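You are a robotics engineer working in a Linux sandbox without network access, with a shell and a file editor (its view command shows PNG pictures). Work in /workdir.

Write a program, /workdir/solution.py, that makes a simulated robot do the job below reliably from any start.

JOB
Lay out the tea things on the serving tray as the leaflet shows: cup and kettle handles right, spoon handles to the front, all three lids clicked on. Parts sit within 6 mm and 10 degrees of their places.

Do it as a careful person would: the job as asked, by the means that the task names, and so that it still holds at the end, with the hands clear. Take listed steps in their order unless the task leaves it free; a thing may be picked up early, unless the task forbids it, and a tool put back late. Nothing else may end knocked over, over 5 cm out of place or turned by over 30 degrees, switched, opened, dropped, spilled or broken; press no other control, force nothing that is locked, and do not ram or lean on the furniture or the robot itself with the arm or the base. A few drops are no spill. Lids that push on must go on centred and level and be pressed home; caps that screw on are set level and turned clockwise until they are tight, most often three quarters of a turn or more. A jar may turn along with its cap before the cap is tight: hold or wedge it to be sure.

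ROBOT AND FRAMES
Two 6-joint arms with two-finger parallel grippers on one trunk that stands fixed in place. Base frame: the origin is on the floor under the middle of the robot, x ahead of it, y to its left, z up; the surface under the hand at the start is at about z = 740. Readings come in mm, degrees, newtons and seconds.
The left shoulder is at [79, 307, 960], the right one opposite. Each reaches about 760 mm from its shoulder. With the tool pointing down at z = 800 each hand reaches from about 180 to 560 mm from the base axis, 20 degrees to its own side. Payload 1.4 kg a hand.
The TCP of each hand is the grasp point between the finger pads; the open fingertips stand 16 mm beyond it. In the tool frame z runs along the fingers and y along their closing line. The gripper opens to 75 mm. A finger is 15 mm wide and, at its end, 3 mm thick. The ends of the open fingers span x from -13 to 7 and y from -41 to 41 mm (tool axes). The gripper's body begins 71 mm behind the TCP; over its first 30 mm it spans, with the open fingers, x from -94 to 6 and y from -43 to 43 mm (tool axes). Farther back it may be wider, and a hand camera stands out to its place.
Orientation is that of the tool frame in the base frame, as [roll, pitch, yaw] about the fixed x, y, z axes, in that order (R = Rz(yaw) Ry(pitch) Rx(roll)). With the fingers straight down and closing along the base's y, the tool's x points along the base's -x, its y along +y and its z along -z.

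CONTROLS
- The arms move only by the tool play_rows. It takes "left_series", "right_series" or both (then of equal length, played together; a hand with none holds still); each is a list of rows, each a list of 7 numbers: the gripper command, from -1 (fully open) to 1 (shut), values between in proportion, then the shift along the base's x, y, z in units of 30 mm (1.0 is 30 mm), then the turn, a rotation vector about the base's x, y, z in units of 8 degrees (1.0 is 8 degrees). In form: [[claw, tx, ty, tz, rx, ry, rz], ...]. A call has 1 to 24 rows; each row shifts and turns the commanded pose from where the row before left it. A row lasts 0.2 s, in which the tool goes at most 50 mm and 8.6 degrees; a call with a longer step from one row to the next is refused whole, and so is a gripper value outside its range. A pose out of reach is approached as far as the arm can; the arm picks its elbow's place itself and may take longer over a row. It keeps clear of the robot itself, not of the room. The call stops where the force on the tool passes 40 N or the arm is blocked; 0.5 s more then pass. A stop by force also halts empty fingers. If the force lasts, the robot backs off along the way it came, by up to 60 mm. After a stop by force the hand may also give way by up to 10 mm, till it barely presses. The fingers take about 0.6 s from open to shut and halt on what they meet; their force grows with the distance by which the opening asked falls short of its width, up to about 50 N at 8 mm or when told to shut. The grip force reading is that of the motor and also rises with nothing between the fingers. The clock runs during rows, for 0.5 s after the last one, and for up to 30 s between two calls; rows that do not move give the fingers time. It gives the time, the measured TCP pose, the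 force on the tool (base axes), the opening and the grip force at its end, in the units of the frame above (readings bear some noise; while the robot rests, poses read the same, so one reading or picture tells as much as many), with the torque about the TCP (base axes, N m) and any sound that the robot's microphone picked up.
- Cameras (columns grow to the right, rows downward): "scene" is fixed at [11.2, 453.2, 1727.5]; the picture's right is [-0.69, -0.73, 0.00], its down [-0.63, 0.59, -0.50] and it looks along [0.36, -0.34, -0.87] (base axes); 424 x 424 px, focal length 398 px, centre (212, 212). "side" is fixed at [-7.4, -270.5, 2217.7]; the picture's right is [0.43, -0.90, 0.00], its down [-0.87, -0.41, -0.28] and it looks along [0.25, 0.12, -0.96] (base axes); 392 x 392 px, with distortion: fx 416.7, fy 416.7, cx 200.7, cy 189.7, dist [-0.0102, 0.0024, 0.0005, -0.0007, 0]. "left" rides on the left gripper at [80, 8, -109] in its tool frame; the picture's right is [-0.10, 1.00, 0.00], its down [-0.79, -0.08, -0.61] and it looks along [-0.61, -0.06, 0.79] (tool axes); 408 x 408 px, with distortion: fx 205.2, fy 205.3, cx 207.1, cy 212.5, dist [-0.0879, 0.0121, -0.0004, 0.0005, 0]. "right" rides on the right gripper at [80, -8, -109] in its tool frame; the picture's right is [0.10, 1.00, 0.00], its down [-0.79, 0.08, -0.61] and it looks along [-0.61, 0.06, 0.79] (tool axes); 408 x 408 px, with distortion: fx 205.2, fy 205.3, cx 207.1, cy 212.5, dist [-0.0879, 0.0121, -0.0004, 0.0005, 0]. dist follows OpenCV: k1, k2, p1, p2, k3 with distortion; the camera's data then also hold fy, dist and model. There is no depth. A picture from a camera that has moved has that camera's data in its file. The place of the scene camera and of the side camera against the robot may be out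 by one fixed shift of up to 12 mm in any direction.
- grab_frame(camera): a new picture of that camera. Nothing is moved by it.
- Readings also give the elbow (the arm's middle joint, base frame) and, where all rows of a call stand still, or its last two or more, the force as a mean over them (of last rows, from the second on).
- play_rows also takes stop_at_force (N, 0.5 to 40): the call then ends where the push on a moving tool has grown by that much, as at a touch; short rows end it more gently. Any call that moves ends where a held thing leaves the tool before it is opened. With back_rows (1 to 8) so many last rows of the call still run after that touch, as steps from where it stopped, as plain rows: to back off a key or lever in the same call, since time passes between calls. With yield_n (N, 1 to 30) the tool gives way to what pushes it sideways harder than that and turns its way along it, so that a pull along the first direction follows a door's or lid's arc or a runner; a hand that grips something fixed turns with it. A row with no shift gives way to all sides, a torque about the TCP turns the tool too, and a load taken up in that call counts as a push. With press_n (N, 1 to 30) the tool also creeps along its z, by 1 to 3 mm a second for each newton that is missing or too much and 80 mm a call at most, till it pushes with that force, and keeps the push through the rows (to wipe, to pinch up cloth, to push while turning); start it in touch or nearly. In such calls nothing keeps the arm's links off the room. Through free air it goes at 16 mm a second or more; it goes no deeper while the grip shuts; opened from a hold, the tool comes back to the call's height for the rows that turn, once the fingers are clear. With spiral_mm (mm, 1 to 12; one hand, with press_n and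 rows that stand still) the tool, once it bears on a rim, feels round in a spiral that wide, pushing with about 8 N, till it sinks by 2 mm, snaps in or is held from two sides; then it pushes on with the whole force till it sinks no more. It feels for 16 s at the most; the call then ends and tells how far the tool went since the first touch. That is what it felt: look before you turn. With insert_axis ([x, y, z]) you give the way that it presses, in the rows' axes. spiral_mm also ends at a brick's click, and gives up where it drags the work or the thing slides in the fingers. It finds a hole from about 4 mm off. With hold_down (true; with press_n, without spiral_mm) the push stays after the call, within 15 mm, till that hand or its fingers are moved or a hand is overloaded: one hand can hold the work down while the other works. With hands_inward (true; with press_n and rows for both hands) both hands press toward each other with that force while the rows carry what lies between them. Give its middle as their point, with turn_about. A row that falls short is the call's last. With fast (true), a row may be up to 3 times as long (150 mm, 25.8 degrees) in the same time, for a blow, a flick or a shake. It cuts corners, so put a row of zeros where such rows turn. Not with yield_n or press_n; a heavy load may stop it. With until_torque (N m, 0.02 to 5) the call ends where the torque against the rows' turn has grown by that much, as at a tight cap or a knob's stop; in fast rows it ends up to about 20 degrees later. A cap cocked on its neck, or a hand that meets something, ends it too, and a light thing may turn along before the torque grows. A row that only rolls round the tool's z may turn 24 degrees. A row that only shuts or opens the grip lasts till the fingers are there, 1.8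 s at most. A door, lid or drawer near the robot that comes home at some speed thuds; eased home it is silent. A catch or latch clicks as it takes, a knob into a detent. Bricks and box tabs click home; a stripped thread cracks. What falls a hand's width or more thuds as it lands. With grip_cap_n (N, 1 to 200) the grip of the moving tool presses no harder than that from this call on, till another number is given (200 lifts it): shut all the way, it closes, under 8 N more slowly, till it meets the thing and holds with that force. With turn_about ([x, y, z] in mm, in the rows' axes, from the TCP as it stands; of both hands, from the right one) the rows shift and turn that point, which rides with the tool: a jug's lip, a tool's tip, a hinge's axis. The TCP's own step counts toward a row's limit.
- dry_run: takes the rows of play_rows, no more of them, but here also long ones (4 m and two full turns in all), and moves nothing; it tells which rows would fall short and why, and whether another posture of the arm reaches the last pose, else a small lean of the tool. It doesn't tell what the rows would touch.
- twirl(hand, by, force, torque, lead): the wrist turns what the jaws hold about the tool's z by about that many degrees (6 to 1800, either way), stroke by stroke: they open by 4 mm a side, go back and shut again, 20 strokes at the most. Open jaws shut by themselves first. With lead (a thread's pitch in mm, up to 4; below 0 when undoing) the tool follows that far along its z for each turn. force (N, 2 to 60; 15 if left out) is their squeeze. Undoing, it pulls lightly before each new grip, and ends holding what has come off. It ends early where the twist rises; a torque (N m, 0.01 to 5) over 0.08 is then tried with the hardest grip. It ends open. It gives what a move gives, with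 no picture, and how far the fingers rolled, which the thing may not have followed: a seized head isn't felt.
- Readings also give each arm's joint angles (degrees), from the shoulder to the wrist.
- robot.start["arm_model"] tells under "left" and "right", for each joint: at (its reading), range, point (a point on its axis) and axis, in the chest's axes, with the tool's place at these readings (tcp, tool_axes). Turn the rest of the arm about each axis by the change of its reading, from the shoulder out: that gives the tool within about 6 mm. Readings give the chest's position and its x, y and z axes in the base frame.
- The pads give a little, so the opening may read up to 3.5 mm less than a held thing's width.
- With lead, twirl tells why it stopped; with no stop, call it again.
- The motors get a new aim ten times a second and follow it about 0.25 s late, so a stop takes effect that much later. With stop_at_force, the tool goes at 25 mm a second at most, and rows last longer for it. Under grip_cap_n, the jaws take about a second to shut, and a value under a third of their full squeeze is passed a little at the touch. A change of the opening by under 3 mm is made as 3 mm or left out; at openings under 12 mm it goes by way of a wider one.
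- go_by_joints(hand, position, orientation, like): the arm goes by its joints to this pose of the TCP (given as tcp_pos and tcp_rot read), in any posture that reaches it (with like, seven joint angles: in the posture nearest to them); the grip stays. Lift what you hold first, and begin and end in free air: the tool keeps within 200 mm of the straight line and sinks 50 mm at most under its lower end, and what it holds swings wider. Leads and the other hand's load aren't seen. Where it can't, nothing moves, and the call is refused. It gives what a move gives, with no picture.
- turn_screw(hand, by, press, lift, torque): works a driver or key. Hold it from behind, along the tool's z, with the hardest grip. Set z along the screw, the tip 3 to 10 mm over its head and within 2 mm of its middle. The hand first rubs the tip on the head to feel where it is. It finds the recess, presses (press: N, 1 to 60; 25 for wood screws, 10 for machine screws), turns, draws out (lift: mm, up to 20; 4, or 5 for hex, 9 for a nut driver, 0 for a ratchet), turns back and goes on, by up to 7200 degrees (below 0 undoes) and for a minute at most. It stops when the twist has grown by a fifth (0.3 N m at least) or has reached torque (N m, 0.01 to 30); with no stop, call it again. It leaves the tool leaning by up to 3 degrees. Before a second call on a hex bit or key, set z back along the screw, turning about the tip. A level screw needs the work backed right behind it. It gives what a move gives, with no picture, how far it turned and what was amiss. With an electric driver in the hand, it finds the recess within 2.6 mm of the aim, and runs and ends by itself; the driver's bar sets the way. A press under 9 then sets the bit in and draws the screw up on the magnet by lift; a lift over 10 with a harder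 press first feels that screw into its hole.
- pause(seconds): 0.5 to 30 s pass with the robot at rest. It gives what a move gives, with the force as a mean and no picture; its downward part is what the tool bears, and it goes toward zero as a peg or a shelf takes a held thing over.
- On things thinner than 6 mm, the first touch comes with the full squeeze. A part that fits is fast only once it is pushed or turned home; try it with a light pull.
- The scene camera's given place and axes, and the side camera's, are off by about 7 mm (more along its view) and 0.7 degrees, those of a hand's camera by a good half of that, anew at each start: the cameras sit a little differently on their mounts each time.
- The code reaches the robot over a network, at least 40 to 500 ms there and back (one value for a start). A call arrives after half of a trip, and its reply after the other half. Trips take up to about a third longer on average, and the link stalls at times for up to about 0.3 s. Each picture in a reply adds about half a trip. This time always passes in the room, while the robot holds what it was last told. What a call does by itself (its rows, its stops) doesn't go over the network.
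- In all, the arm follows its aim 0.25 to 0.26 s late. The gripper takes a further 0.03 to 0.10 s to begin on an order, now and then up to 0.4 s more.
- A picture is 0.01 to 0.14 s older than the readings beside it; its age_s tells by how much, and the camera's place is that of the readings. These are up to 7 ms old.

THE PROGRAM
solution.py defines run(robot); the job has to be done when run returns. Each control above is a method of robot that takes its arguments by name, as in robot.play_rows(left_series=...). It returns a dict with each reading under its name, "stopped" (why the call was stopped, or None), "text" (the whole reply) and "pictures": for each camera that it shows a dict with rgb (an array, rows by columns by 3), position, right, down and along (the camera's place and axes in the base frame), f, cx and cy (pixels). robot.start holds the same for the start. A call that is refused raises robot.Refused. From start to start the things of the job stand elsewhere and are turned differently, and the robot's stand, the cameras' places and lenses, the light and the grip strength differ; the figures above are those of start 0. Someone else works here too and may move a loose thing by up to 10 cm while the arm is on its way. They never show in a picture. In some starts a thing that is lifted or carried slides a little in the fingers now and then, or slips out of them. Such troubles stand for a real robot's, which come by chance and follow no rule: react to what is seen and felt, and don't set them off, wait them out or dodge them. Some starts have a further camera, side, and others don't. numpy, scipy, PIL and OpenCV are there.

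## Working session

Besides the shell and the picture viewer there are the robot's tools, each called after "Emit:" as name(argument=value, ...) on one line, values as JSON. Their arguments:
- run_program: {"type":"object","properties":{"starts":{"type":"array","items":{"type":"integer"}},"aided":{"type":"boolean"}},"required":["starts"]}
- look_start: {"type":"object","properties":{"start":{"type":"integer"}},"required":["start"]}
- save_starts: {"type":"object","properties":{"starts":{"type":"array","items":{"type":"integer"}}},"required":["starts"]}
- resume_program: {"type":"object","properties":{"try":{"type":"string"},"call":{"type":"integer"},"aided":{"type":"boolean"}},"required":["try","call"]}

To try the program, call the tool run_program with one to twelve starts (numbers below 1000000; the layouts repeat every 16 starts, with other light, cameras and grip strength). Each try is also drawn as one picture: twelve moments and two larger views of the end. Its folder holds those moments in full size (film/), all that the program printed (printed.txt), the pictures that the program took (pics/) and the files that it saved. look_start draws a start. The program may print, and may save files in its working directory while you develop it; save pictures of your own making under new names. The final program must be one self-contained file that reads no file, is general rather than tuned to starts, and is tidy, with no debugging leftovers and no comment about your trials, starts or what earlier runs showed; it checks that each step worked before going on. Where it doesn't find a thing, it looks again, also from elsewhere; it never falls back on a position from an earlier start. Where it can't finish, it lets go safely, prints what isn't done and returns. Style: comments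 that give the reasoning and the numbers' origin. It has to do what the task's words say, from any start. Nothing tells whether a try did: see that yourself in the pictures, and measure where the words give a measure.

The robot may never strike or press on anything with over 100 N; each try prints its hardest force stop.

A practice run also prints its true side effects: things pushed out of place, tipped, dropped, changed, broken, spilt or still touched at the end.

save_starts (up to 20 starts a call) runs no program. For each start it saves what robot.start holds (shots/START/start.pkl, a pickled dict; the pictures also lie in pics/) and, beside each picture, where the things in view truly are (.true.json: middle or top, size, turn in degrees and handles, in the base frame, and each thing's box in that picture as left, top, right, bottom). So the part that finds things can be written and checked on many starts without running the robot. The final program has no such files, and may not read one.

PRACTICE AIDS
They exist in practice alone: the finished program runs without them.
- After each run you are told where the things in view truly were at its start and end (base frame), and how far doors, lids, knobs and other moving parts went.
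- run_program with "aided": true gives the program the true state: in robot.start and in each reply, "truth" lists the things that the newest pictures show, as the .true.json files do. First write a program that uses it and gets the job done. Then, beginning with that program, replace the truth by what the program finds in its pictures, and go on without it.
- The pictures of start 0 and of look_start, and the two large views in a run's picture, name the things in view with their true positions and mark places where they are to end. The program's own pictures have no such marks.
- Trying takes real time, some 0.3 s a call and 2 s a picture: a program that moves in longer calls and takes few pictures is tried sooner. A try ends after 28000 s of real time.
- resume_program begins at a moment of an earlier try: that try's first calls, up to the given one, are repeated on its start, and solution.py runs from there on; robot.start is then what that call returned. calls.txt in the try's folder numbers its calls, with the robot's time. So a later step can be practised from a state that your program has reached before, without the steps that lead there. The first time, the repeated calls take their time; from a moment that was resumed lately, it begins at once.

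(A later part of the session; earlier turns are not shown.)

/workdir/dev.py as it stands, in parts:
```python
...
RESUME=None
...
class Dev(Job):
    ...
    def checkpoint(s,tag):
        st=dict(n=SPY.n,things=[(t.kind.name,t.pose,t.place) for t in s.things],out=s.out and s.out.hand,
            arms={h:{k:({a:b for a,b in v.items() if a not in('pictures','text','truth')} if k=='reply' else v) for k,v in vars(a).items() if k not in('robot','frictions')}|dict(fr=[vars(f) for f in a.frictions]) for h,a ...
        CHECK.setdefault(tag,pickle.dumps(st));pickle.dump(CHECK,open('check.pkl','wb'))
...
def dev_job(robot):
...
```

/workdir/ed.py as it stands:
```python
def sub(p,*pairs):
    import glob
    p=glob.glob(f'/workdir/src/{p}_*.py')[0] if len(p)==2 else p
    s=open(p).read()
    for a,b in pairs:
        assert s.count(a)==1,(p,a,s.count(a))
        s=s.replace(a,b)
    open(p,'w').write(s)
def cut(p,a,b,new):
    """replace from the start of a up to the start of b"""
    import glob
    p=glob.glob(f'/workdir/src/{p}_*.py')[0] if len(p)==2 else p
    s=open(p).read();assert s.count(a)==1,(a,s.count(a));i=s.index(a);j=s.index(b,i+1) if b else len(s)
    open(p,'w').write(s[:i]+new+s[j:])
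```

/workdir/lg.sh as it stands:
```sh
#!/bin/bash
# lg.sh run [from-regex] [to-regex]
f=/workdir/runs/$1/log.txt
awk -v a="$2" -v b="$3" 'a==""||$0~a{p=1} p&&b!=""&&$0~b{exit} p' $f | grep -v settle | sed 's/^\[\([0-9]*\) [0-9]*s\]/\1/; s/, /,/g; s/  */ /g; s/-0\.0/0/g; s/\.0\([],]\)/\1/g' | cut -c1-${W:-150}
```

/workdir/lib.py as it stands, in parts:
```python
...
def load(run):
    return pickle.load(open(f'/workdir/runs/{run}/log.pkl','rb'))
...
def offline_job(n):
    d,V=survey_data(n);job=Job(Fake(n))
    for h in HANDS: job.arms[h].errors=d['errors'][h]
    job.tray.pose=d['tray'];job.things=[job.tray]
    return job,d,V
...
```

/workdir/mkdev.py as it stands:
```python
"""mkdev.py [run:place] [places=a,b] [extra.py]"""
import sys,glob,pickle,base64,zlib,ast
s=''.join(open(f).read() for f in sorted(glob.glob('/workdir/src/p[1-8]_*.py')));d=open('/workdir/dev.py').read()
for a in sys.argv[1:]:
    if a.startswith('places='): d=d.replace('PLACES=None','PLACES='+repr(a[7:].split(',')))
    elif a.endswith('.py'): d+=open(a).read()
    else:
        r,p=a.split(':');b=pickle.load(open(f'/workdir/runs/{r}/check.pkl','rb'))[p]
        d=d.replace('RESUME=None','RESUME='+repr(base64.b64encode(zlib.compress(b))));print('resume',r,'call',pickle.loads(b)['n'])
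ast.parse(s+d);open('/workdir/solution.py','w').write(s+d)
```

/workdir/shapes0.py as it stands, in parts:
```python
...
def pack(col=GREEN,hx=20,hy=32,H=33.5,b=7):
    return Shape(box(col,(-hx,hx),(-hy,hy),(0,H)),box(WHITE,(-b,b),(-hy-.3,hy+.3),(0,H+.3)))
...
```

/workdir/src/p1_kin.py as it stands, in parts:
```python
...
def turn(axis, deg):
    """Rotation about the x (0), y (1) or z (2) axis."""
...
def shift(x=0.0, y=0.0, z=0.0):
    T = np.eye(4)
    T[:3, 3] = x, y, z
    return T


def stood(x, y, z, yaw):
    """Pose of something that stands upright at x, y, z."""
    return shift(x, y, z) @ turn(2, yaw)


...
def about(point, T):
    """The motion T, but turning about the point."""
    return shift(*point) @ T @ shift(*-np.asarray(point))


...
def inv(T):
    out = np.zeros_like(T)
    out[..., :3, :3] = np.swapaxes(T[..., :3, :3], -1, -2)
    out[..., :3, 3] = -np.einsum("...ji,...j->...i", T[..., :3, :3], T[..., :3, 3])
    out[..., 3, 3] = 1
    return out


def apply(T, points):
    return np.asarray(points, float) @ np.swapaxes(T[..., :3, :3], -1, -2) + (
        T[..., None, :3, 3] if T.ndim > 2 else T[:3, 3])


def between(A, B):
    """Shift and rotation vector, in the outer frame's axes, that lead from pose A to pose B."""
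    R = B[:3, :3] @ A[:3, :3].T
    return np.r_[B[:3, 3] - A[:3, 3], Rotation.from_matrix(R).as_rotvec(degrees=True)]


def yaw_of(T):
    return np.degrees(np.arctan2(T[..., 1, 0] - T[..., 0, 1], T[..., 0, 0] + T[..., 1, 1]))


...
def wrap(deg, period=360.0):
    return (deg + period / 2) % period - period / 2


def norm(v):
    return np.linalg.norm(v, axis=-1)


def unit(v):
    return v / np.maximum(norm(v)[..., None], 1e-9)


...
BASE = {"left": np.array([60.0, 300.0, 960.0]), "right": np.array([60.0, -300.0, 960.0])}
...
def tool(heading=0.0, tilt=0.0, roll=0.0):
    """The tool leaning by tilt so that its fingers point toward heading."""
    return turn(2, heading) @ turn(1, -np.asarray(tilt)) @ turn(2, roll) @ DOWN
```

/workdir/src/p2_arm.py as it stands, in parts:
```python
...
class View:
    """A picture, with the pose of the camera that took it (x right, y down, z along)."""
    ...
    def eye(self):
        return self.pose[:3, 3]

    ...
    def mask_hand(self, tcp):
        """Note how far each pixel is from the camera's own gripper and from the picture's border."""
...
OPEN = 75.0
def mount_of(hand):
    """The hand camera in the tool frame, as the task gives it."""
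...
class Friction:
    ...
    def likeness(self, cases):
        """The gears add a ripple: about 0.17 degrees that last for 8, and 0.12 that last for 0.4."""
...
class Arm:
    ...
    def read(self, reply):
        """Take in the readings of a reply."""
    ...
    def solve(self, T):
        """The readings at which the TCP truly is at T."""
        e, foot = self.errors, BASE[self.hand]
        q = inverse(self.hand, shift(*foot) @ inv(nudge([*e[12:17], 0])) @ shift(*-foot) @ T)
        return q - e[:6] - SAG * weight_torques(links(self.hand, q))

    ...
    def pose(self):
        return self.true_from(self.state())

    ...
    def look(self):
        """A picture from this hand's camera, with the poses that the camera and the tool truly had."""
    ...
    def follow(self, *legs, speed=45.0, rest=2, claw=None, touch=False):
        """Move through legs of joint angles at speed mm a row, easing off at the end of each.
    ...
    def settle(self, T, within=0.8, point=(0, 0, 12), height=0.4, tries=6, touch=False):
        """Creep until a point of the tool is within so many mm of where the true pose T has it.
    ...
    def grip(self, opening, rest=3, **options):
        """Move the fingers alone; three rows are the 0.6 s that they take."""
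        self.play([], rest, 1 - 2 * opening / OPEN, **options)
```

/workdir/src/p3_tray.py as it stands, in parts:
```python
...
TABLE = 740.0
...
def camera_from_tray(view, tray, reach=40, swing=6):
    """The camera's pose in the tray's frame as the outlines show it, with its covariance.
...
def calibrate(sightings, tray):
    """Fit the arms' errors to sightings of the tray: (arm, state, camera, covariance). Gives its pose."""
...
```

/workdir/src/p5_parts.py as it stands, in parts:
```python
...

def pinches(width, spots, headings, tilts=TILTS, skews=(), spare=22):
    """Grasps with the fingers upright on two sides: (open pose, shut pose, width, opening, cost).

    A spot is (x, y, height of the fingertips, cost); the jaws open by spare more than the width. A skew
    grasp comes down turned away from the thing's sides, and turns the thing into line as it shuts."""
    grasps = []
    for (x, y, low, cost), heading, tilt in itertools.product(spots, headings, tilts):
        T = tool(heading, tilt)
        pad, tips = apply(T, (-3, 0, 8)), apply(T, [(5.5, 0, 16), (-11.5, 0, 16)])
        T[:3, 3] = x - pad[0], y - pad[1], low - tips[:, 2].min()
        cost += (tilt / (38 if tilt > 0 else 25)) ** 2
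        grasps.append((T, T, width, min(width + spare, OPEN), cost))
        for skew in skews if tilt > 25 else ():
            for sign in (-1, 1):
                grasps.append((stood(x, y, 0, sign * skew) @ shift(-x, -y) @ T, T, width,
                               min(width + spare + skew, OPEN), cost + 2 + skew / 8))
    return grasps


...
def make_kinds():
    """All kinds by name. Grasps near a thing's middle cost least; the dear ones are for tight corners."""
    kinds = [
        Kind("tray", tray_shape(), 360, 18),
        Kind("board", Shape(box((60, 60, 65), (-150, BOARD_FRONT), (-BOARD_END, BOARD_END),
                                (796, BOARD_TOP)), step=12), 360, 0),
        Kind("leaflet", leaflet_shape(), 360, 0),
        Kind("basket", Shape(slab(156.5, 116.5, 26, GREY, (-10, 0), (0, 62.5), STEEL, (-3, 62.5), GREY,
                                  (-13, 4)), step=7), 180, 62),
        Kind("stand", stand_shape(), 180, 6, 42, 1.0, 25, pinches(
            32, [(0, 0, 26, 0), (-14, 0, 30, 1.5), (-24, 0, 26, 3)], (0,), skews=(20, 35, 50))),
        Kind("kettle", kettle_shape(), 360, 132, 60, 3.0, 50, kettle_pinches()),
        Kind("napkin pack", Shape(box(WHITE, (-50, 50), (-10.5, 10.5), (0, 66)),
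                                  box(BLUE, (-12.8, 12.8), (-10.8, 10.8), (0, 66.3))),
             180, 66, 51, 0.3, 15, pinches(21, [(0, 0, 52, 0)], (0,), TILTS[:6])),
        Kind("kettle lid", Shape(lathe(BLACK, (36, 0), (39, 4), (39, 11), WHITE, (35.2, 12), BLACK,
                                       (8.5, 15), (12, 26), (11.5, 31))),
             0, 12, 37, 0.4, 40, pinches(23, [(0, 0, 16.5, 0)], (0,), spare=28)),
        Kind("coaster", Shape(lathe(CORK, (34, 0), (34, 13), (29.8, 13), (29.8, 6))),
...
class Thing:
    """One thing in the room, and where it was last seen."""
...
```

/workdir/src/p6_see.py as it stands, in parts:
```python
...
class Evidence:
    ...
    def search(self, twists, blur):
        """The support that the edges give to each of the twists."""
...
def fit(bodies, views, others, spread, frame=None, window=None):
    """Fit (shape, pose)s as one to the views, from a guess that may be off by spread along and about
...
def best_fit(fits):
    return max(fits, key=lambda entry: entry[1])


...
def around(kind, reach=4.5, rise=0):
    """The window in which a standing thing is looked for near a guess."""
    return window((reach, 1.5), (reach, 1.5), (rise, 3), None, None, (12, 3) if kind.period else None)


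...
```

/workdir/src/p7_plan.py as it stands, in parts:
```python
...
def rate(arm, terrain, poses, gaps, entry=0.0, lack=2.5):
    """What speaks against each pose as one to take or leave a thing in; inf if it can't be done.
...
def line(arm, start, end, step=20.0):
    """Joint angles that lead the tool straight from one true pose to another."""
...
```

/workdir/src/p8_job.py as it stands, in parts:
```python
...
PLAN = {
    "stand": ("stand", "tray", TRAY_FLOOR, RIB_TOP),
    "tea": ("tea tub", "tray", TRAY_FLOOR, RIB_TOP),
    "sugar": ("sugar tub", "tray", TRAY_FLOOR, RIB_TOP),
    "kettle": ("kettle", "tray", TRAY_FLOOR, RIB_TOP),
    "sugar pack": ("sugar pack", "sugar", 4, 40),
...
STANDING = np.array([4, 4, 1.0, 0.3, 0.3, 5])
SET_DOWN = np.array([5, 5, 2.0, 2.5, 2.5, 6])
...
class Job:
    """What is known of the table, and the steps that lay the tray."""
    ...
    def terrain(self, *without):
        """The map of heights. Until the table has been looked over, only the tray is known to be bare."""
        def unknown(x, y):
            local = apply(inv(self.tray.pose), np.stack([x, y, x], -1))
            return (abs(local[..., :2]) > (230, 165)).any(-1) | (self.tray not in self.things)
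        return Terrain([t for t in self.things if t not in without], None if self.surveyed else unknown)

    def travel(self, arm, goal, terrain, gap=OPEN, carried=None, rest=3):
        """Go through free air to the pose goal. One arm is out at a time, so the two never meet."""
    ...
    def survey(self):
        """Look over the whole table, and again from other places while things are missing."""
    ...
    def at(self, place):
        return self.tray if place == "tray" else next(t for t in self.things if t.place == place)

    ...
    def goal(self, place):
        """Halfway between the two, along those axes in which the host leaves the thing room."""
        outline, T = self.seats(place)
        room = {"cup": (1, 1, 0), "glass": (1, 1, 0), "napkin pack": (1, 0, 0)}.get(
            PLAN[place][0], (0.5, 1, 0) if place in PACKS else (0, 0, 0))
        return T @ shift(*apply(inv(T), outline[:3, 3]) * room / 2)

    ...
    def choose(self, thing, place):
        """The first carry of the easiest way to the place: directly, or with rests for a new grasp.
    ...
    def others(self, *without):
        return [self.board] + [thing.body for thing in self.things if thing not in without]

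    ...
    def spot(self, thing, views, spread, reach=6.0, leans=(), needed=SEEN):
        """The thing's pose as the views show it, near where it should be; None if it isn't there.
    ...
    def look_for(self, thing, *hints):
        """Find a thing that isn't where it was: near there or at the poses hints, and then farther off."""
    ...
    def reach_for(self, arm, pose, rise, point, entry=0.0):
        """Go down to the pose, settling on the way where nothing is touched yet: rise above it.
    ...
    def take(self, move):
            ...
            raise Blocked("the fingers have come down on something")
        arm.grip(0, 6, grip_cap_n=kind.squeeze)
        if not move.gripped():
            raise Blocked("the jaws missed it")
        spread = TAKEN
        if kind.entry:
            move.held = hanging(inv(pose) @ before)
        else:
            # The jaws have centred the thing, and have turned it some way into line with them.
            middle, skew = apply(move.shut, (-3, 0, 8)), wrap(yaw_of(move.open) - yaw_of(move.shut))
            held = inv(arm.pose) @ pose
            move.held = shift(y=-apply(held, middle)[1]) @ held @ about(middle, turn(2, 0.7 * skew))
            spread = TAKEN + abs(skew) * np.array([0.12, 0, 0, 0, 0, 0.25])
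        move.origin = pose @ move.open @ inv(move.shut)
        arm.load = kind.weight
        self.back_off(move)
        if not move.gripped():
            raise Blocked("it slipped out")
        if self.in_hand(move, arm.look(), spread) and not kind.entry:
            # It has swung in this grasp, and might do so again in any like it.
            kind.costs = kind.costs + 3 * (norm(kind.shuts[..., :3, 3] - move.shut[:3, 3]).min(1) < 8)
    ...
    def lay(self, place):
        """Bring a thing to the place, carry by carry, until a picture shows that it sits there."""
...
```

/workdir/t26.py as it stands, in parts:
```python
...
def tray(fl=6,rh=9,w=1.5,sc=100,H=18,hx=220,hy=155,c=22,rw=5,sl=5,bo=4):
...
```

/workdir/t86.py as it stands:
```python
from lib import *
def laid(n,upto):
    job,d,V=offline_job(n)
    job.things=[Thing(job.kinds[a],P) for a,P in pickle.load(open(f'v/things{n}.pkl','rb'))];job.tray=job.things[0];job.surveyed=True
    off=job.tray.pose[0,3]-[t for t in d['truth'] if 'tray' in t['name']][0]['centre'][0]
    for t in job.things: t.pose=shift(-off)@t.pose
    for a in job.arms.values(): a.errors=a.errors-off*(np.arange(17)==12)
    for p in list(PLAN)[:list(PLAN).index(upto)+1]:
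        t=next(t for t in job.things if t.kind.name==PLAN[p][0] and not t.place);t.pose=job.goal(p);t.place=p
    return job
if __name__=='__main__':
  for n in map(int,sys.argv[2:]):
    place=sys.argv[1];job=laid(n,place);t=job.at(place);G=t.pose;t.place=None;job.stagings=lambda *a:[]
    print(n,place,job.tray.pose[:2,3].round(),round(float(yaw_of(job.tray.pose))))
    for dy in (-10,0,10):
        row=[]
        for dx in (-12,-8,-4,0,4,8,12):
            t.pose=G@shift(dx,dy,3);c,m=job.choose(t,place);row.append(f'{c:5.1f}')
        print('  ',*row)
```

View /workdir/v/ps.png

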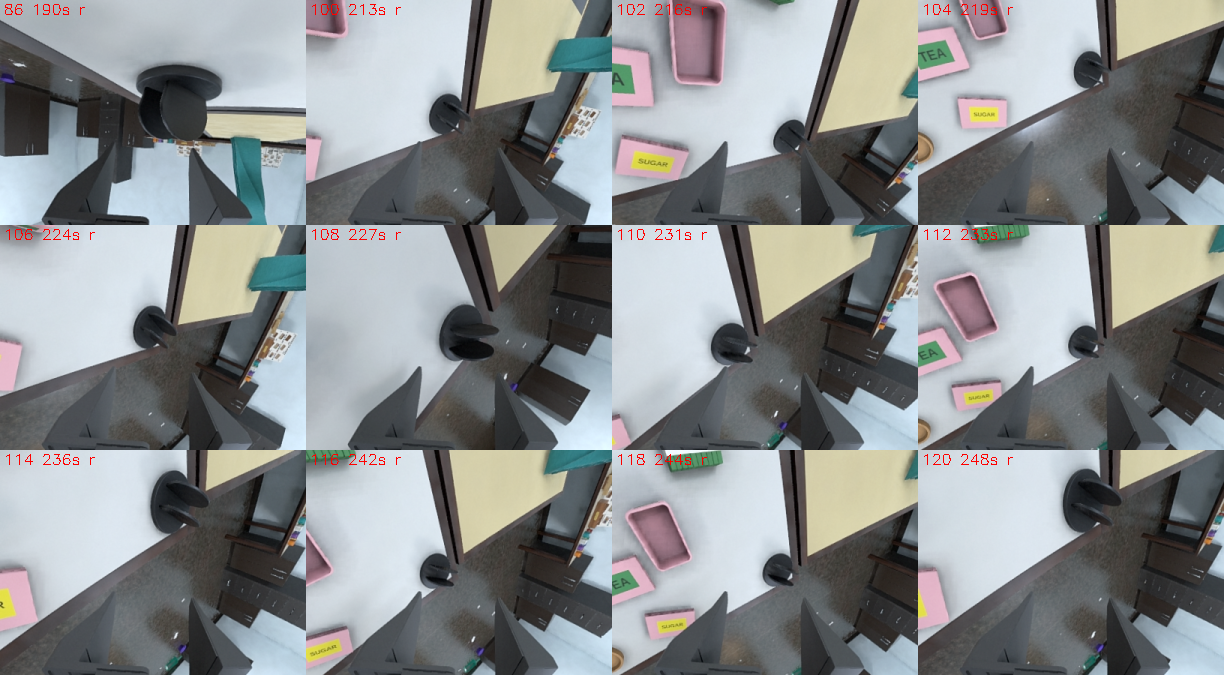

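```bash
cd /workdir && cat > t87.py <<'EOF'
from t86 import *
def fresh(n):
    job,d,V=offline_job(n)
    job.things=[Thing(job.kinds[a],P) for a,P in pickle.load(open(f'v/things{n}.pkl','rb'))];job.tray=job.things[0];job.surveyed=True
    off=job.tray.pose[0,3]-[t for t in d['truth'] if 'tray' in t['name']][0]['centre'][0]
    for t in job.things: t.pose=shift(-off)@t.pose
    for a in job.arms.values(): a.errors=a.errors-off*(np.arange(17)==12)
    return job
def tell(m,G=None):
    G=m.shut;p=apply(G,(-3,0,8));return f"{m.kind.name} pad {p.round(0).tolist()} tilt {np.degrees(np.arccos(-G[2,2])):.0f} skew {wrap(yaw_of(m.open)-yaw_of(m.shut)):.0f} along {apply(G,(0,0,10))[:2].round(0)-G[:2,3].round(0)} open {m.opening:.0f} elbow {m.arm.solve(m.target)[2]:.0f} q5 {m.arm.solve(m.target)[4]:.0f}"
if __name__=='__main__':
  for n in range(16):
    job=fresh(n);t=[t for t in job.things if t.kind.name==PLAN[sys.argv[1]][0]][0];job.stagings=lambda *a:[]
    c,m=job.choose(t,sys.argv[1]);v=t.pose[:2,3]-BASE['right'][:2]
    print(n,t.pose[:2,3].round(),f'r {norm(v):.0f} rel {wrap(yaw_of(t.pose)-np.degrees(np.arctan2(v[1],v[0])),180):.0f} cost {c:.1f}',tell(m) if m else '')
EOF
OMP_NUM_THREADS=1 timeout 250 python3 t87.py stand; for r in runs/039_start* runs/045_start*; do s=${r##*start}; echo -n "$s L$((s%16)): "; awk '/\] STAND/{p=1} /= stand/{exit} p' $r/log.txt | grep -E "take|in_hand|RECOVER" | head -2 | sed 's/.*take stand at//; s/.*in_hand v[0-9]*//; s/, /,/g; s/at .* open/open/' | tr '\n' ' ' | cut -c1-170; echo; done | grep "skew True"
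```

```text
0 [ 699. -480.] r 664 rel -48 cost 10.9 stand pad [0.0, 0.0, 37.0] tilt 57 skew 20 along [-8.  0.] open 74 elbow -36 q5 29
1 [ 740. -389.] r 686 rel -38 cost 12.8 stand pad [0.0, 0.0, 37.0] tilt 57 skew 35 along [-8.  0.] open 75 elbow -33 q5 2
2 [ 730. -439.] r 684 rel -21 cost 8.6 stand pad [24.0, -0.0, 38.0] tilt 46 skew 0 along [-7.  0.] open 54 elbow -40 q5 18
3 [ 636. -522.] r 617 rel 8 cost 3.5 stand pad [0.0, 0.0, 38.0] tilt 46 skew 0 along [-7.  0.] open 54 elbow -24 q5 -7
4 [ 618. -514.] r 597 rel 27 cost 3.9 stand pad [0.0, 0.0, 38.0] tilt 52 skew 0 along [8. 0.] open 54 elbow -8 q5 -22
5 [ 641. -538.] r 628 rel 65 cost 10.6 stand pad [0.0, 0.0, 38.0] tilt 52 skew -20 along [8. 0.] open 74 elbow -43 q5 -38
6 [ 657. -498.] r 629 rel 59 cost 12.9 stand pad [0.0, 0.0, 37.0] tilt 57 skew -20 along [8. 0.] open 74 elbow -24 q5 -38
7 [ 745. -440.] r 699 rel -35 cost 13.2 stand pad [24.0, -0.0, 37.0] tilt 60 skew 0 along [-8.  0.] open 54 elbow -52 q5 38
8 [ 729. -571.] r 722 rel 45 cost 18.5 stand pad [-14.0, 0.0, 41.0] tilt 60 skew -50 along [8. 0.] open 75 elbow -44 q5 3
9 [ 664. -461.] r 625 rel 18 cost 6.4 stand pad [0.0, 0.0, 37.0] tilt 57 skew 0 along [8. 0.] open 54 elbow -5 q5 -19
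10 [ 705. -552.] r 693 rel 11 cost 5.2 stand pad [0.0, -0.0, 38.0] tilt 52 skew 0 along [-8.  0.] open 54 elbow -45 q5 -9
11 [ 658. -509.] r 633 rel 73 cost 11.9 stand pad [0.0, 0.0, 38.0] tilt 52 skew -35 along [8. 0.] open 75 elbow -34 q5 -34
12 [ 708. -459.] r 667 rel 84 cost inf 
13 [ 674. -523.] r 654 rel 36 cost 6.1 stand pad [0.0, 0.0, 37.0] tilt 57 skew 0 along [8. 0.] open 54 elbow -39 q5 -35
14 [ 614. -439.] r 571 rel -14 cost 2.8 stand pad [0.0, 0.0, 38.0] tilt 38 skew 0 along [-6.  0.] open 54 elbow -6 q5 11
15 [ 716. -445.] r 672 rel 53 cost 12.3 stand pad [0.0, 0.0, 38.0] tilt 52 skew -35 along [8. 0.] open 75 elbow -42 q5 -17
108 L12:  [715.0,-460.0,740.0] right tilt 57 open 75 skew True  d=[-6.5,-2.6,-0.3,-1.7,-0.4,-5.1] s=0.20/0.26 gap 33.5 lean 2 
111 L15:  [716.0,-445.0,741.0] right tilt 52 open 75 skew True  d=[10.3,1.0,1.2,0.1,-0.4,-5.1] s=0.43/0.39 gap 34.1 lean 0 
112 L0:  [701.0,-482.0,740.0] right tilt 57 open 74 skew True  d=[3.4,-3.0,1.4,1.5,0.9,2.9] s=0.28/0.30 gap 34.4 lean 1 
113 L1:  [742.0,-388.0,740.0] right tilt 52 open 75 skew True  d=[7.2,-1.5,0.4,0.0,-0.5,7.1] s=0.49/0.48 gap 34.3 lean 1 
117 L5:  [644.0,-539.0,740.0] right tilt 52 open 74 skew True  d=[4.9,2.3,1.4,0.5,-0.5,-3.0] s=0.52/0.51 gap 33.9 lean 2 
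118 L6:  [660.0,-498.0,740.0] right tilt 57 open 74 skew True [98 224s]   RECOVER stopped in row 7 (right hand): the held thing left the tool; gap 19.9 
123 L11:  [659.0,-508.0,740.0] right tilt 52 open 75 skew True  d=[8.4,3.1,0.9,0.3,-0.8,-7.2] s=0.46/0.41 gap 34.0 lean 1 
124 L12:  [709.0,-456.0,740.0] right tilt 57 open 75 skew True  d=[-4.5,-1.2,0.4,-1.4,0.3,-4.2] s=0.29/0.34 gap 34.3 lean 2 
127 L15:  [717.0,-445.0,740.0] right tilt 52 open 75 skew True  d=[9.2,1.0,1.4,-0.2,-0.6,-6.8] s=0.42/0.34 gap 34.3 lean 1 
128 L0:  [702.0,-483.0,740.0] right tilt 57 open 74 skew True  d=[3.7,-3.7,0.9,1.0,0.5,3.7] s=0.21/0.22 gap 34.3 lean 1 
129 L1:  [741.0,-387.0,740.0] right tilt 57 open 75 skew True  d=[11.4,-2.4,1.1,0.1,0.4,6.9] s=0.40/0.35 gap 33.8 lean 0 
135 L7:  [746.0,-442.0,740.0] right tilt 57 open 74 skew True [99 199s]   RECOVER the fingers have come down on something gap 75.0 
136 L8:  [726.0,-573.0,740.0] right tilt 60 open 75 skew True  d=[8.2,-1.8,1.5,0.8,1.2,-1.3] s=0.41/0.38 gap 34.6 lean 1 
```

```bash
cd /workdir && cat > x_sk.py <<'EOF'

def true_stand():
    for t in SPY.last or []:
        if 'napkin stand' in t['name']: return stood(*t['centre'][:2],TABLE,t['yaw'])
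TRIALS=[(sk,d,lat,low,cap) for rep in range(2) for sk,d,lat,low in ((50,-9,10.7,30),(50,-9,0,30),(50,0,0,26),(50,-9,-5,22),(35,-11,8,30),(50,-16,0,26)) for cap in (25,4)]
def run(robot):
    job=dev_job(robot)
    try:
        if not RESUME:
            job.calibrate();job.survey()
            for place in ('tea','sugar','sugar pack','tea pack','sugar lid','tea lid'): job.lay(place)
            job.checkpoint('x')
        QUIET[0]=True
        arm=job.arms['right'];st=next(t for t in job.things if t.kind.name=='stand');home=np.array([590.,-470.]);radial=np.degrees(np.arctan2(*(home-BASE['right'][:2])[::-1]))
        for sk,d,lat,low,cap in TRIALS:
            try:
                rel=wrap(yaw_of(st.pose)-radial,180);sg=-1 if rel>0 else 1;h=radial+rel+sg*sk
                T=tool(h,60);pad,tips=apply(T,(-3,0,8)),apply(T,[(5.5,0,16),(-11.5,0,16)])
                T[:3,3]=-pad[0],-pad[1],low-tips[:,2].min()
                off=apply(turn(2,h),(d,sg*lat,0))
                ter=job.terrain();G=shift(*st.pose[:2,3],TABLE)@shift(*off)@T
                job.travel(arm,shift(z=45)@G,ter,75)
                P=job.spot(st,[arm.look()],STANDING,12);A=true_stand()
                if P is None: job.look_for(st);continue
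                st.pose=P;G=shift(*st.pose[:2,3],TABLE)@shift(*off)@T
                arm.follow(job.reach_for(arm,G,59-low,(0,0,12)),speed=7,rest=1,touch=True);arm.settle(G,1.6,height=.8,tries=4,touch=True)
                hi=arm.pose[2,3]-G[2,3]
                arm.grip(0,6,grip_cap_n=cap);g1=arm.gap
                if cap<25: arm.grip(0,4,grip_cap_n=25)
                arm.look();B=true_stand();D=apply(turn(2,-h),B[:3,3]-A[:3,3])
                print(f'sk {sg*sk} d {d} lat {lat} low {low} cap {cap}: high {hi:.0f} gap {g1:.0f}/{arm.gap:.0f} fwd {D[0]:.0f} side {sg*D[1]:.0f} left {-sg*wrap(yaw_of(B)-h,180):.0f}')
                st.pose=shift(*P[:2,3]-A[:2,3])@B
                if 28<arm.gap<45:
                    back=shift(*home)@turn(2,radial+sg*25-h)@shift(*-st.pose[:2,3]);cur=arm.pose
                    arm.follow(line(arm,cur,shift(z=8)@cur,6),line(arm,shift(z=8)@cur,shift(z=8)@back@cur,6),line(arm,shift(z=8)@back@cur,back@cur,6),speed=14,touch=True);st.pose=back@st.pose
                arm.grip(65);arm.follow(line(arm,arm.pose,shift(z=45)@arm.pose,7),speed=14)
            except Blocked as e: print('blocked',e)
    except Exception: print(traceback.format_exc()[-900:])
EOF
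python3 mkdev.py x_sk.py && cat > /tmp/chk.py <<'EOF'
from t87 import *
job=fresh(4);print([(t.kind.name,t.pose[:2,3].round()) for t in job.things if t.pose[1,3]<-330]);arm=job.arms['right']
job.things=[t for t in job.things if not t.kind.name.startswith(('tea','sugar','stand'))];home=np.array([590.,-470.]);radial=np.degrees(np.arctan2(*(home-BASE['right'][:2])[::-1]))
for dh in(-30,-25,0,25,30):
    T=tool(radial+dh,60);pad,tips=apply(T,(-3,0,8)),apply(T,[(5.5,0,16),(-11.5,0,16)]);T[:3,3]=-pad[0],-pad[1],22-tips[:,2].min()
    G=shift(*home,TABLE)@T;print(dh,rate(arm,job.terrain(),G[None],75),arm.solve(G).round())
EOF
PYTHONPATH=. OMP_NUM_THREADS=1 timeout 100 python3 /tmp/chk.py
```

```text
Traceback (most recent call last):
  File "/tmp/chk.py", line 1, in <module>
    from t87 import *
  File "/workdir/t87.py", line 1, in <module>
    from t86 import *
  File "/workdir/t86.py", line 1, in <module>
    from lib import *
  File "/workdir/lib.py", line 1, in <module>
    import pickle,sys,numpy as np,cv2
ModuleNotFoundError: No module named 'cv2'
```

```bash
cd /workdir && cp /tmp/chk.py t88.py && OMP_NUM_THREADS=1 timeout 100 python3 t88.py; grep -c "pushes_askew" src/p8_job.py; grep -c "spare=6" src/p5_parts.py; grep -c "needs another go" solution.py
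```

```text
[('saucer', array([ 202., -449.])), ('cup', array([ 380., -363.])), ('coaster', array([ 288., -576.])), ('tea lid', array([ 505., -405.])), ('sugar lid', array([ 447., -537.])), ('tea pack', array([ 631., -378.])), ('stand', array([ 618., -514.]))]
-30 [1.9050236] [  -9.   51.   11. -116.   35.   21.]
-25 [1.826348] [ -10.   50.   14. -119.   30.   17.]
0 [1.63648465] [ -17.   48.   20. -128.    3.   -1.]
25 [1.7707636] [ -24.   50.   14. -120.  -25.  -18.]
30 [1.83926776] [ -25.   51.   12. -116.  -30.  -23.]
3
1
1
```

Emit:
run_program(starts=[4], aided=true)

```text
start 4: the program ran to its end; ended at 968 s after 555 calls; force stops 0; side effects: none; picture: runs/047_start4/film.png
truly, at the start (base frame, mm): serving tray middle [332.0, 54.0, 749.0], turned -91.0 degrees; small guest kettle middle [496.0, 500.0, 810.0], turned -69.0 degrees; small fluted glass middle [317.0, 493.0, 790.0], turned -69.0 degrees; banded napkin pack middle [370.0, 395.0, 777.0], turned 21.0 degrees; rimmed cork coaster middle [290.0, -576.0, 746.0], turned -131.0 degrees; round napkin stand middle [618.0, -517.0, 768.0], turned -176.0 degrees; blue-rimmed saucer middle [196.0, -305.0, 748.0], turned -90.0 degrees; blue-banded cup middle [359.0, -252.0, 771.0], turned -154.0 degrees; black-handled spoon middle [532.0, -46.0, 745.0], turned 0.0 degrees; blue-rimmed saucer middle [204.0, -450.0, 748.0], turned -84.0 degrees; blue-banded cup middle [370.0, -365.0, 771.0], turned 176.0 degrees; black-handled spoon middle [580.0, -40.0, 745.0], turned -5.0 degrees; pink tea tub middle [567.0, -216.0, 760.0], turned -86.0 degrees; tea bag pack middle [633.0, -383.0, 757.0], turned 61.0 degrees; pink sugar tub middle [533.0, -307.0, 760.0], turned 69.0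 degrees; sugar sachet pack middle [676.0, -277.0, 757.0], turned 61.0 degrees
truly, at the end (base frame, mm): serving tray middle [332.0, 55.0, 749.0], turned -91.0 degrees; small guest kettle middle [496.0, 500.0, 810.0], turned -69.0 degrees; small fluted glass middle [317.0, 493.0, 790.0], turned -69.0 degrees; banded napkin pack middle [370.0, 395.0, 777.0], turned 21.0 degrees; rimmed cork coaster middle [290.0, -576.0, 746.0], turned -131.0 degrees; round napkin stand middle [585.0, -471.0, 768.0], turned 173.0 degrees; blue-rimmed saucer middle [196.0, -305.0, 748.0], turned -90.0 degrees; blue-banded cup middle [359.0, -252.0, 771.0], turned -154.0 degrees; black-handled spoon middle [532.0, -46.0, 745.0], turned 0.0 degrees; blue-rimmed saucer middle [204.0, -450.0, 748.0], turned -84.0 degrees; blue-banded cup middle [370.0, -365.0, 771.0], turned 176.0 degrees; black-handled spoon middle [580.0, -40.0, 745.0], turned -5.0 degrees; pink tea tub middle [422.0, 119.0, 766.0], turned -91.0 degrees; tea bag pack middle [419.0, 119.0, 767.0], turned 89.0 degrees; pink sugar tub middle [420.0, 42.0, 766.0], turned 89.0 degrees; sugar sachet pack middle [418.0, 42.0, 767.0], turned 89.0 degrees
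sk -50 d -9 lat 10.7 low 30 cap 25: high -1 gap 35/35 fwd 24 side 4 left 10
sk 50 d -9 lat 10.7 low 30 cap 4: high -0 gap 34/34 fwd 27 side 6 left 9
sk -50 d -9 lat 0 low 30 cap 25: high -1 gap 34/34 fwd 28 side -7 left 9
sk 50 d -9 lat 0 low 30 cap 4: high 0 gap 35/34 fwd 26 side -4 left 10
sk -50 d 0 lat 0 low 26 cap 25: high -0 gap 34/34 fwd 24 side -8 left 6
sk 50 d 0 lat 0 low 26 cap 4: high -0 gap 35/34 fwd 23 side -1 left 7
sk -50 d -9 lat -5 low 22 cap 25: high -0 gap 3/3 fwd 35 side 3 left -1
sk 50 d -9 lat -5 low 22 cap 4: high 0 gap 37/36 fwd 19 side -8 left 12
sk -35 d -11 lat 8 low 30 cap 25: high 1 gap 35/35 fwd 15 side 3 left 7
sk 35 d -11 lat 8 low 30 cap 4: high 1 gap 35/35 fwd 17 side 4 left 9
sk -50 d -16 lat 0 low 26 cap 25: high -1 gap 3/3 fwd 19 side 13 left -0
sk 50 d -16 lat 0 low 26 cap 4: high -0 gap 36/35 fwd 18 side -3 left 14
sk -50 d -9 lat 10.7 low 30 cap 25: high -0 gap 35/35 fwd 25 side 2 left 15
sk 50 d -9 lat 10.7 low 30 cap 4: high -0 gap 38/35 fwd 23 side 7 left 11
sk -50 d -9 lat 0 low 30 cap 25: high 0 gap 36/36 fwd 23 side -9 left 14
sk 50 d -9 lat 0 low 30 cap 4: high -0 gap 36/35 fwd 24 side -6 left 14
sk -50 d 0 lat 0 low 26 cap 25: high 1 gap 35/35 fwd 27 side -5 left 11
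sk 50 d 0 lat 0 low 26 cap 4: high -0 gap 37/35 fwd 26 side -2 left 10
sk -50 d -9 lat -5 low 22 cap 25: high -1 gap 3/3 fwd 29 side 7 left -2
sk 50 d -9 lat -5 low 22 cap 4: high -1 gap 34/34 fwd 18 side -6 left 7
sk -35 d -11 lat 8 low 30 cap 25: high -0 gap 34/34 fwd 18 side 5 left -0
sk 35 d -11 lat 8 low 30 cap 4: high 1 gap 35/35 fwd 16 side 6 left 8
sk -50 d -16 lat 0 low 26 cap 25: high -0 gap 3/3 fwd 26 side 14 left -3
sk 50 d -16 lat 0 low 26 cap 4: high -1 gap 36/35 fwd 18 side -5 left 14
```

```bash
cd /workdir; for r in 045_start136 039_start108 045_start124 045_start127 045_start129 045_start123 045_start135; do echo "== $r"; W=120 ./lg.sh $r "] STAND" "= stand" | grep -E "take|in_hand|RECOVER|put|stands|high" | cut -d' ' -f2- | head -14; done
```

```text
== 045_start136
take stand at [726,-573,740] right tilt 60 at [705,-576,783] open 75 skew True
in_hand v40 d=[8.2,-1.8,1.5,0.8,1.2,-1.3] s=0.41/0.38 gap 34.6 lean 1
put FINAL [423,141,746] tilt 60 at [420,112,792] level 0
in_hand v41 d=[0,0.1,0.3,0.1,0.2,0] s=0.52/0.51 gap 34.6 lean 2
high -2.6
stands [-3.7,1.7,0.3,0,0,-0.4]
take stand at [425,145,746] left tilt -0 at [425,148,788] open 54 skew False
in_hand v45 d=[0,-1.2,-0.8,0.2,0.1,0.6] s=0.53/0.56 gap 33.5 lean 0
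put FINAL [423,141,746] tilt 0 at [423,145,793] level 1
in_hand v46 d=[0,-0.1,-0.2,0,0,0] s=0.52/0.56 gap 33.5 lean 0
high -3.8
stands [-1.7,-2.6,1.8,-0.1,-0.8,-0.2]
== 039_start108
take stand at [715,-460,740] right tilt 57 at [707,-462,780] open 75 skew True
in_hand v40 d=[-6.5,-2.6,-0.3,-1.7,-0.4,-5.1] s=0.20/0.26 gap 33.5 lean 2
put stage [446,0,746] tilt 59 at [446,0,790] level 1
in_hand v41 d=[0,-0.1,-0.2,0.2,0,-0.2] s=0.18/0.23 gap 33.5 lean 0
high -2.5
take stand at [450,23,745] left tilt 15 at [450,29,788] open 54 skew False
in_hand v49 d=[-0.1,0.1,0,0.6,0.2,1] s=0.53/0.54 gap 33.5 lean 0
put FINAL [441,294,746] tilt 16 at [441,300,792] level 1
in_hand v50 d=[0,0,0,0,0.1,0] s=0.46/0.46 gap 33.5 lean 0
high -4.3
stands [-2.1,-2.4,1.5,-1.2,-0.5,-1.8]
== 045_start124
take stand at [709,-456,740] right tilt 57 at [701,-458,779] open 75 skew True
in_hand v40 d=[-4.5,-1.2,0.4,-1.4,0.3,-4.2] s=0.29/0.34 gap 34.3 lean 2
put stage [446,3,746] tilt 58 at [443,-1,790] level 1
in_hand v41 d=[-0.1,0.1,-0.2,0.1,0.1,-0.1] s=0.35/0.42 gap 34.3 lean 0
high -1.6
take stand at [458,28,748] left tilt -17 at [458,26,793] open 54 skew False
in_hand v49 d=[-0.5,0.3,-0.6,-0.2,0.4,0.4] s=0.53/0.55 gap 33.5 lean 3
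put FINAL [440,295,746] tilt -21 at [439,296,794] level 1
in_hand v50 d=[0.1,0.2,-0.1,0.3,-0.1,0.1] s=0.49/0.52 gap 33.5 lean 1
high -4.1
stands [0.6,-2.8,2.5,-0.3,0.2,-2.1]
== 045_start127
take stand at [717,-445,740] right tilt 52 at [709,-446,780] open 75 skew True
in_hand v40 d=[9.2,1,1.4,-0.2,-0.6,-6.8] s=0.42/0.34 gap 34.3 lean 1
put FINAL [398,200,746] tilt 52 at [398,184,791] level 1
in_hand v41 d=[0,0,0,0.2,0,0.1] s=0.38/0.40 gap 34.3 lean 0
high -0.8
stands [3,-0.7,2.6,-0.2,-2.4,0.7]
== 045_start129
take stand at [741,-387,740] right tilt 57 at [733,-385,780] open 75 skew True
in_hand v40 d=[11.4,-2.4,1.1,0.1,0.4,6.9] s=0.40/0.35 gap 33.8 lean 0
put FINAL [413,188,746] tilt 57 at [412,168,786] level 1
in_hand v41 d=[0.3,-0.3,1.8,5.2,-2.8,0.6] s=0.40/0.54 gap 33.8 lean 6
put FINAL [413,188,746] tilt 51 at [412,168,785] level 1
in_hand v42 d=[0,0,-0.2,-0.1,0,0] s=0.47/0.48 gap 33.8 lean 1
high 2.2
stands [-2.7,2.1,0.3,-0.1,-0.2,0.9]
== 045_start123
take stand at [659,-508,740] right tilt 52 at [651,-511,780] open 75 skew True
in_hand v40 d=[8.4,3.1,0.9,0.3,-0.8,-7.2] s=0.46/0.41 gap 34.0 lean 1
put FINAL [425,198,746] tilt 51 at [423,180,789] level 1
in_hand v41 d=[0,0.1,0,0.2,0.1,-0.1] s=0.38/0.41 gap 34.0 lean 0
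high -2.4
stands [2.9,-1.2,1.7,0.8,-0.8,3]
== 045_start135
take stand at [746,-442,740] right tilt 57 at [729,-428,783] open 74 skew True
RECOVER the fingers have come down on something gap 75.0
take stand at [744,-439,741] right tilt 63 at [728,-422,783] open 54 skew False
in_hand v44 d=[0.3,-0.3,0.2,2.7,2.4,2] s=0.49/0.34 gap 33.9 lean 3
put stage [470,-426,740] tilt 63 at [460,-444,785] level 0
in_hand v45 d=[0.1,0,-0.1,-0.1,-0.1,-0.2] s=0.40/0.43 gap 33.9 lean 3
high -4.9
take stand at [472,-423,741] right tilt 52 at [468,-430,781] open 54 skew False
in_hand v48 d=[0.7,0.7,0.7,-0.2,-0.4,0.5] s=0.51/0.51 gap 34.1 lean 0
put FINAL [446,188,746] tilt 51 at [446,179,790] level 1
in_hand v49 d=[0,0.1,0.1,-0.1,0,0.2] s=0.40/0.41 gap 34.1 lean 2
high 0.7
stands [3.9,-1.5,2.4,-0.9,-0.9,-0.2]
take stand at [445,184,748] left tilt 1 at [445,188,790] open 54 skew False
```

```bash
cd /workdir && cat > t89.py <<'EOF'
from lib import *
import re
out={}
for r in sorted(glob.glob('runs/03[5-9]_start*')+glob.glob('runs/045_start*')):
    r=r[5:]
    try: lines=open(f'runs/{r}/log.txt').read().split('\n')
    except: continue
    d=None
    for i,l in enumerate(lines):
        m=re.search(r'take (.*?) at .* tilt (-?\d+) .* open (\d+) skew True',l)
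        if not m: continue
        for k in lines[i+1:i+14]:
            if 'take' in k or 'RECOVER' in k: out.setdefault((m[1].split()[-1],m[3]),[]).append('X:'+k.split('RECOVER')[-1][:14]);break
            n=re.search(r'in_hand v(\d+) d=(\[.*?\]) s=([\d.]+)/([\d.]+)',k)
            if n:
                d=d or load(r);T=d['log'][int(n[1])]['tcp'];h=unit(T[:2,2]);v=np.array(eval(n[2]))
                out.setdefault((m[1].split()[-1],m[3]),[]).append(f'{v[:2]@h:.0f}'+('?' if max(float(n[3]),float(n[4]))<.3 else ''));break
for k,v in sorted(out.items()): print(k,' '.join(v))
EOF
OMP_NUM_THREADS=1 timeout 280 python3 t89.py
```

```text
('lid', '75') 1 1 3
('pack', '75') 14 13 X: the fingers h 5
('spoon', '50') -0 1 1 X: the fingers h 0? 1 0? 4 -1 0? 3 0? 2 5 2 1
('spoon', '65') 6 -2 10? -3 -0?
('stand', '74') 6 3 5 5 4? 5 5 X: stopped in ro 5? X: the fingers h
('stand', '75') 16 6 8 11 7 -7? 10 7 9 -5 9 12 8
('sweet', '75') 1 3 2
('tub', '75') 3 0 2
```

```bash
cd /workdir && cat > e8.py <<'EOF'
from ed import *
sub('p5',('''def pinches(width''','''def shoved(width, skew):
    """How far jaws that shut skew degrees out of line push a thing away (fitted to pictures)."""
    return width * skew ** 2 / 3500


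def pinches(width'''),
('''            for sign in (-1, 1):
                grasps.append((stood(x, y, 0, sign * skew) @ shift(-x, -y) @ T, T, width,
                               min(width + spare + skew, OPEN), cost + 2 + skew / 8))
''','''            # Taken near its end, a thing that is pushed far would squirt out.
            risk = np.hypot(x, y) * max(shoved(width, skew) - 5, 0) / 20
            for sign in (-1, 1):
                grasps.append((stood(x, y, 0, sign * skew) @ shift(-x, -y) @ T, T, width,
                               min(width + spare + skew, OPEN), cost + 2 + skew / 8 + risk))
'''),
('''            32, [(0, 0, 26, 0), (-14, 0, 30, 1.5), (-24, 0, 26, 3)], (0,), skews=(20, 35, 50))),''',
 '''            32, [(0, 0, 26, 0), (-7, 0, 28, 0.7), (-14, 0, 30, 1.5), (-24, 0, 26, 3)], (0,),
            skews=(20, 30, 40, 50))),'''))
sub('p8',('''            # The jaws have centred the thing, and have turned it some way into line with them.
''','''            # The jaws have centred the thing, have turned it some way into line with them, and shoved it.
'''),
('''            move.held = shift(y=-apply(held, middle)[1]) @ held @ about(middle, turn(2, 0.7 * skew))
''','''            move.held = (shift(y=-apply(held, middle)[1]) @ held @ about(middle, turn(2, 0.7 * skew))
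                         @ shift(*shoved(move.width, skew) * unit(move.shut[:3, 2] * (1, 1, 0))))
'''))
EOF
python3 e8.py; sed -i 's/;job.stagings=lambda \*a:\[\]$//' t87.py; sed -i 's/for n in range(16)/for n in map(int,sys.argv[2:])/' t87.py; (OMP_NUM_THREADS=1 timeout 250 python3 t87.py stand 0 1 2 5 6 >s1.txt &  OMP_NUM_THREADS=1 timeout 250 python3 t87.py stand 7 8 11 12 15 > s2.txt; wait); cat s1.txt s2.txt
```

```text
0 [ 699. -480.] r 664 rel -48 cost 10.9 stand pad [0.0, 0.0, 37.0] tilt 57 skew 20 along [-8.  0.] open 74 elbow -36 q5 29
1 [ 740. -389.] r 686 rel -38 cost 13.0 stand pad [0.0, -0.0, 38.0] tilt 52 skew 40 along [-8.  0.] open 75 elbow -44 q5 -3
2 [ 730. -439.] r 684 rel -21 cost 8.6 stand pad [24.0, -0.0, 38.0] tilt 46 skew 0 along [-7.  0.] open 54 elbow -40 q5 18
5 [ 641. -538.] r 628 rel 65 cost 10.6 stand pad [0.0, 0.0, 38.0] tilt 52 skew -20 along [8. 0.] open 74 elbow -43 q5 -38
6 [ 657. -498.] r 629 rel 59 cost 12.9 stand pad [0.0, 0.0, 37.0] tilt 57 skew -20 along [8. 0.] open 74 elbow -24 q5 -38
7 [ 745. -440.] r 699 rel -35 cost 13.0 stand pad [7.0, -0.0, 39.0] tilt 57 skew 20 along [-8.  0.] open 74 elbow -44 q5 17
8 [ 729. -571.] r 722 rel 45 cost 18.7 stand pad [0.0, 0.0, 37.0] tilt 60 skew -40 along [8. 0.] open 75 elbow -53 q5 -7
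11 [ 658. -509.] r 633 rel 73 cost 11.9 stand pad [0.0, 0.0, 38.0] tilt 52 skew -30 along [8. 0.] open 75 elbow -41 q5 -37
12 [ 708. -459.] r 667 rel 84 cost 19.6 stand pad [0.0, 0.0, 37.0] tilt 57 skew -50 along [8. 0.] open 75 elbow -40 q5 -34
15 [ 716. -445.] r 672 rel 53 cost 12.3 stand pad [0.0, 0.0, 38.0] tilt 52 skew -30 along [8. 0.] open 75 elbow -46 q5 -22
```

```bash
cd /workdir && cat >> lib.py <<'EOF'
def clean_view(run,call,tray,gap=75):
    """a view of a run without the dev wrapper, posed by the tray's outlines"""
    f=glob.glob(f'/workdir/runs/{run}/pics/{call+1:03d}_*.json')[0];p=json.load(open(f));p['rgb']=cv2.imread(f[:-4]+'png')[...,::-1];h=f.split('_')[-1][:-5]
    T=shift(*p['position']);T[:3,:3]=Rotation.from_matrix(np.c_[p['right'],p['down'],p['along']]).as_matrix()
    v=View(p,T,gap);v.i=call;v.mask_hand(T@inv(mount_of(h)));s=camera_from_tray(v,tray,50,9)
    if s is not None: v.pose=tray@s[0]
    v.ok=s is not None;v.tcp=v.pose@inv(mount_of(h));return v
def bare_job(tray):
    job=Job.__new__(Job);job.kinds=make_kinds();job.board=job.kinds['board'].shape,np.eye(4);job.tray=Thing(job.kinds['tray'],tray);job.things=[job.tray];job.surveyed=True;return job
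EOF
cat > t90.py <<'EOF'
from lib import *
r='046_start1009';tray=stood(314,40,TABLE,-94);job=bare_job(tray)
for p in ('stand','tea','sugar','kettle','sugar pack'):
    t=Thing(job.kinds[PLAN[p][0]],job.goal(p));t.place=p;job.things.append(t)
V={c:clean_view(r,c,tray,48 if c==248 else 75) for c in (248,250,253,255,261,263,268,271)};print({c:v.ok for c,v in V.items()})
tub=job.at('tea');tub.pose=job.spot(tub,[V[c] for c in (250,261,263)],STANDING);print('tub',between(np.eye(4),inv(job.goal('tea'))@tub.pose).round(1))
G=job.goal('tea pack');pack=Thing(job.kinds['tea pack'],G);kind=pack.kind;O=job.others()
for cs in ((248,250),(263,268),(250,261,263,268)):
    vs=[V[c] for c in cs if V[c].ok];print(cs)
    for lean in (0,10,22,33):
      for name,z,ways in (('old',3,range(0,360,60)),('new',.6*kind.foot*np.sin(np.radians(lean)),range(0,360,45))):
        t0=time.time();P,s,_=best_fit(fit([(kind.shape,G@shift(z=z)@about(kind.shape.middle,turn(2,w)@turn(1,lean)@turn(2,-w)))],vs,O,SET_DOWN,window=around(kind,12,3)) for w in (ways if lean else [0]))
        print('  ',lean,name,round(s,2),round(likeness(kind.shape,P,vs,O),2),between(np.eye(4),inv(G@shift(z=16.5))@P@shift(z=16.5)).round(0),f'{time.time()-t0:.1f}s')
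EOF
OMP_NUM_THREADS=1 timeout 250 python3 t90.py
```

```text
Traceback (most recent call last):
  File "/workdir/t90.py", line 5, in <module>
    V={c:clean_view(r,c,tray,48 if c==248 else 75) for c in (248,250,253,255,261,263,268,271)};print({c:v.ok for c,v in V.items()})
         ~~~~~~~~~~^^^^^^^^^^^^^^^^^^^^^^^^^^^^^^^
  File "/workdir/lib.py", line 124, in clean_view
    f=glob.glob(f'/workdir/runs/{run}/pics/{call+1:03d}_*.json')[0];p=json.load(open(f));p['rgb']=cv2.imread(f[:-4]+'png')[...,::-1];h=f.split('_')[-1][:-5]
      ~~~~~~~~~~~~~~~~~~~~~~~~~~~~~~~~~~~~~~~~~~~~~~~~~~~~~~~~~~^^^
IndexError: list index out of range
```

```bash
cd /workdir && python3 - <<'EOF'
s=open('lib.py').read()
s=s.replace("""    f=glob.glob(f'/workdir/runs/{run}/pics/{call+1:03d}_*.json')[0];p=""","""    g=[int(l.split()[0]) for l in open(f'/workdir/runs/{run}/calls.txt') if 'grab_frame' in l];num=lambda p:int(p.split('/')[-1].split('_')[0])
    f=[p for p in sorted(glob.glob(f'/workdir/runs/{run}/pics/*.json'),key=num) if num(p) and 'true' not in p][g.index(call)];p=""")
open('lib.py','w').write(s)
EOF
OMP_NUM_THREADS=1 timeout 250 python3 t90.py
```

```text
{248: False, 250: False, 253: True, 255: True, 261: False, 263: True, 268: True, 271: False}
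tub [-1.4  0.6 -0.8 -0.  -0.   1.6]
(248, 250)Traceback (most recent call last):
  File "/workdir/t90.py", line 12, in <module>
    t0=time.time();P,s,_=best_fit(fit([(kind.shape,G@shift(z=z)@about(kind.shape.middle,turn(2,w)@turn(1,lean)@turn(2,-w)))],vs,O,SET_DOWN,window=around(kind,12,3)) for w in (ways if lean else [0]))
                         ~~~~~~~~^^^^^^^^^^^^^^^^^^^^^^^^^^^^^^^^^^^^^^^^^^^^^^^^^^^^^^^^^^^^^^^^^^^^^^^^^^^^^^^^^^^^^^^^^^^^^^^^^^^^^^^^^^^^^^^^^^^^^^^^^^^^^^^^^^^^^^^^^^^^^^^^^^^^^^^^^^^^^^^^^^^^^
  File "/workdir/src/p6_see.py", line 130, in best_fit
    return max(fits, key=lambda entry: entry[1])
  File "/workdir/t90.py", line 12, in <genexpr>
    t0=time.time();P,s,_=best_fit(fit([(kind.shape,G@shift(z=z)@about(kind.shape.middle,turn(2,w)@turn(1,lean)@turn(2,-w)))],vs,O,SET_DOWN,window=around(kind,12,3)) for w in (ways if lean else [0]))
                                  ~~~^^^^^^^^^^^^^^^^^^^^^^^^^^^^^^^^^^^^^^^^^^^^^^^^^^^^^^^^^^^^^^^^^^^^^^^^^^^^^^^^^^^^^^^^^^^^^^^^^^^^^^^^^^^^^^^^^^^^^^^^^^^^^^^
  File "/workdir/src/p6_see.py", line 108, in fit
    pixel = min(norm(view.eye - frame[:3, 3]) / view.focal[0] for view in views)
ValueError: min() iterable argument is empty
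```

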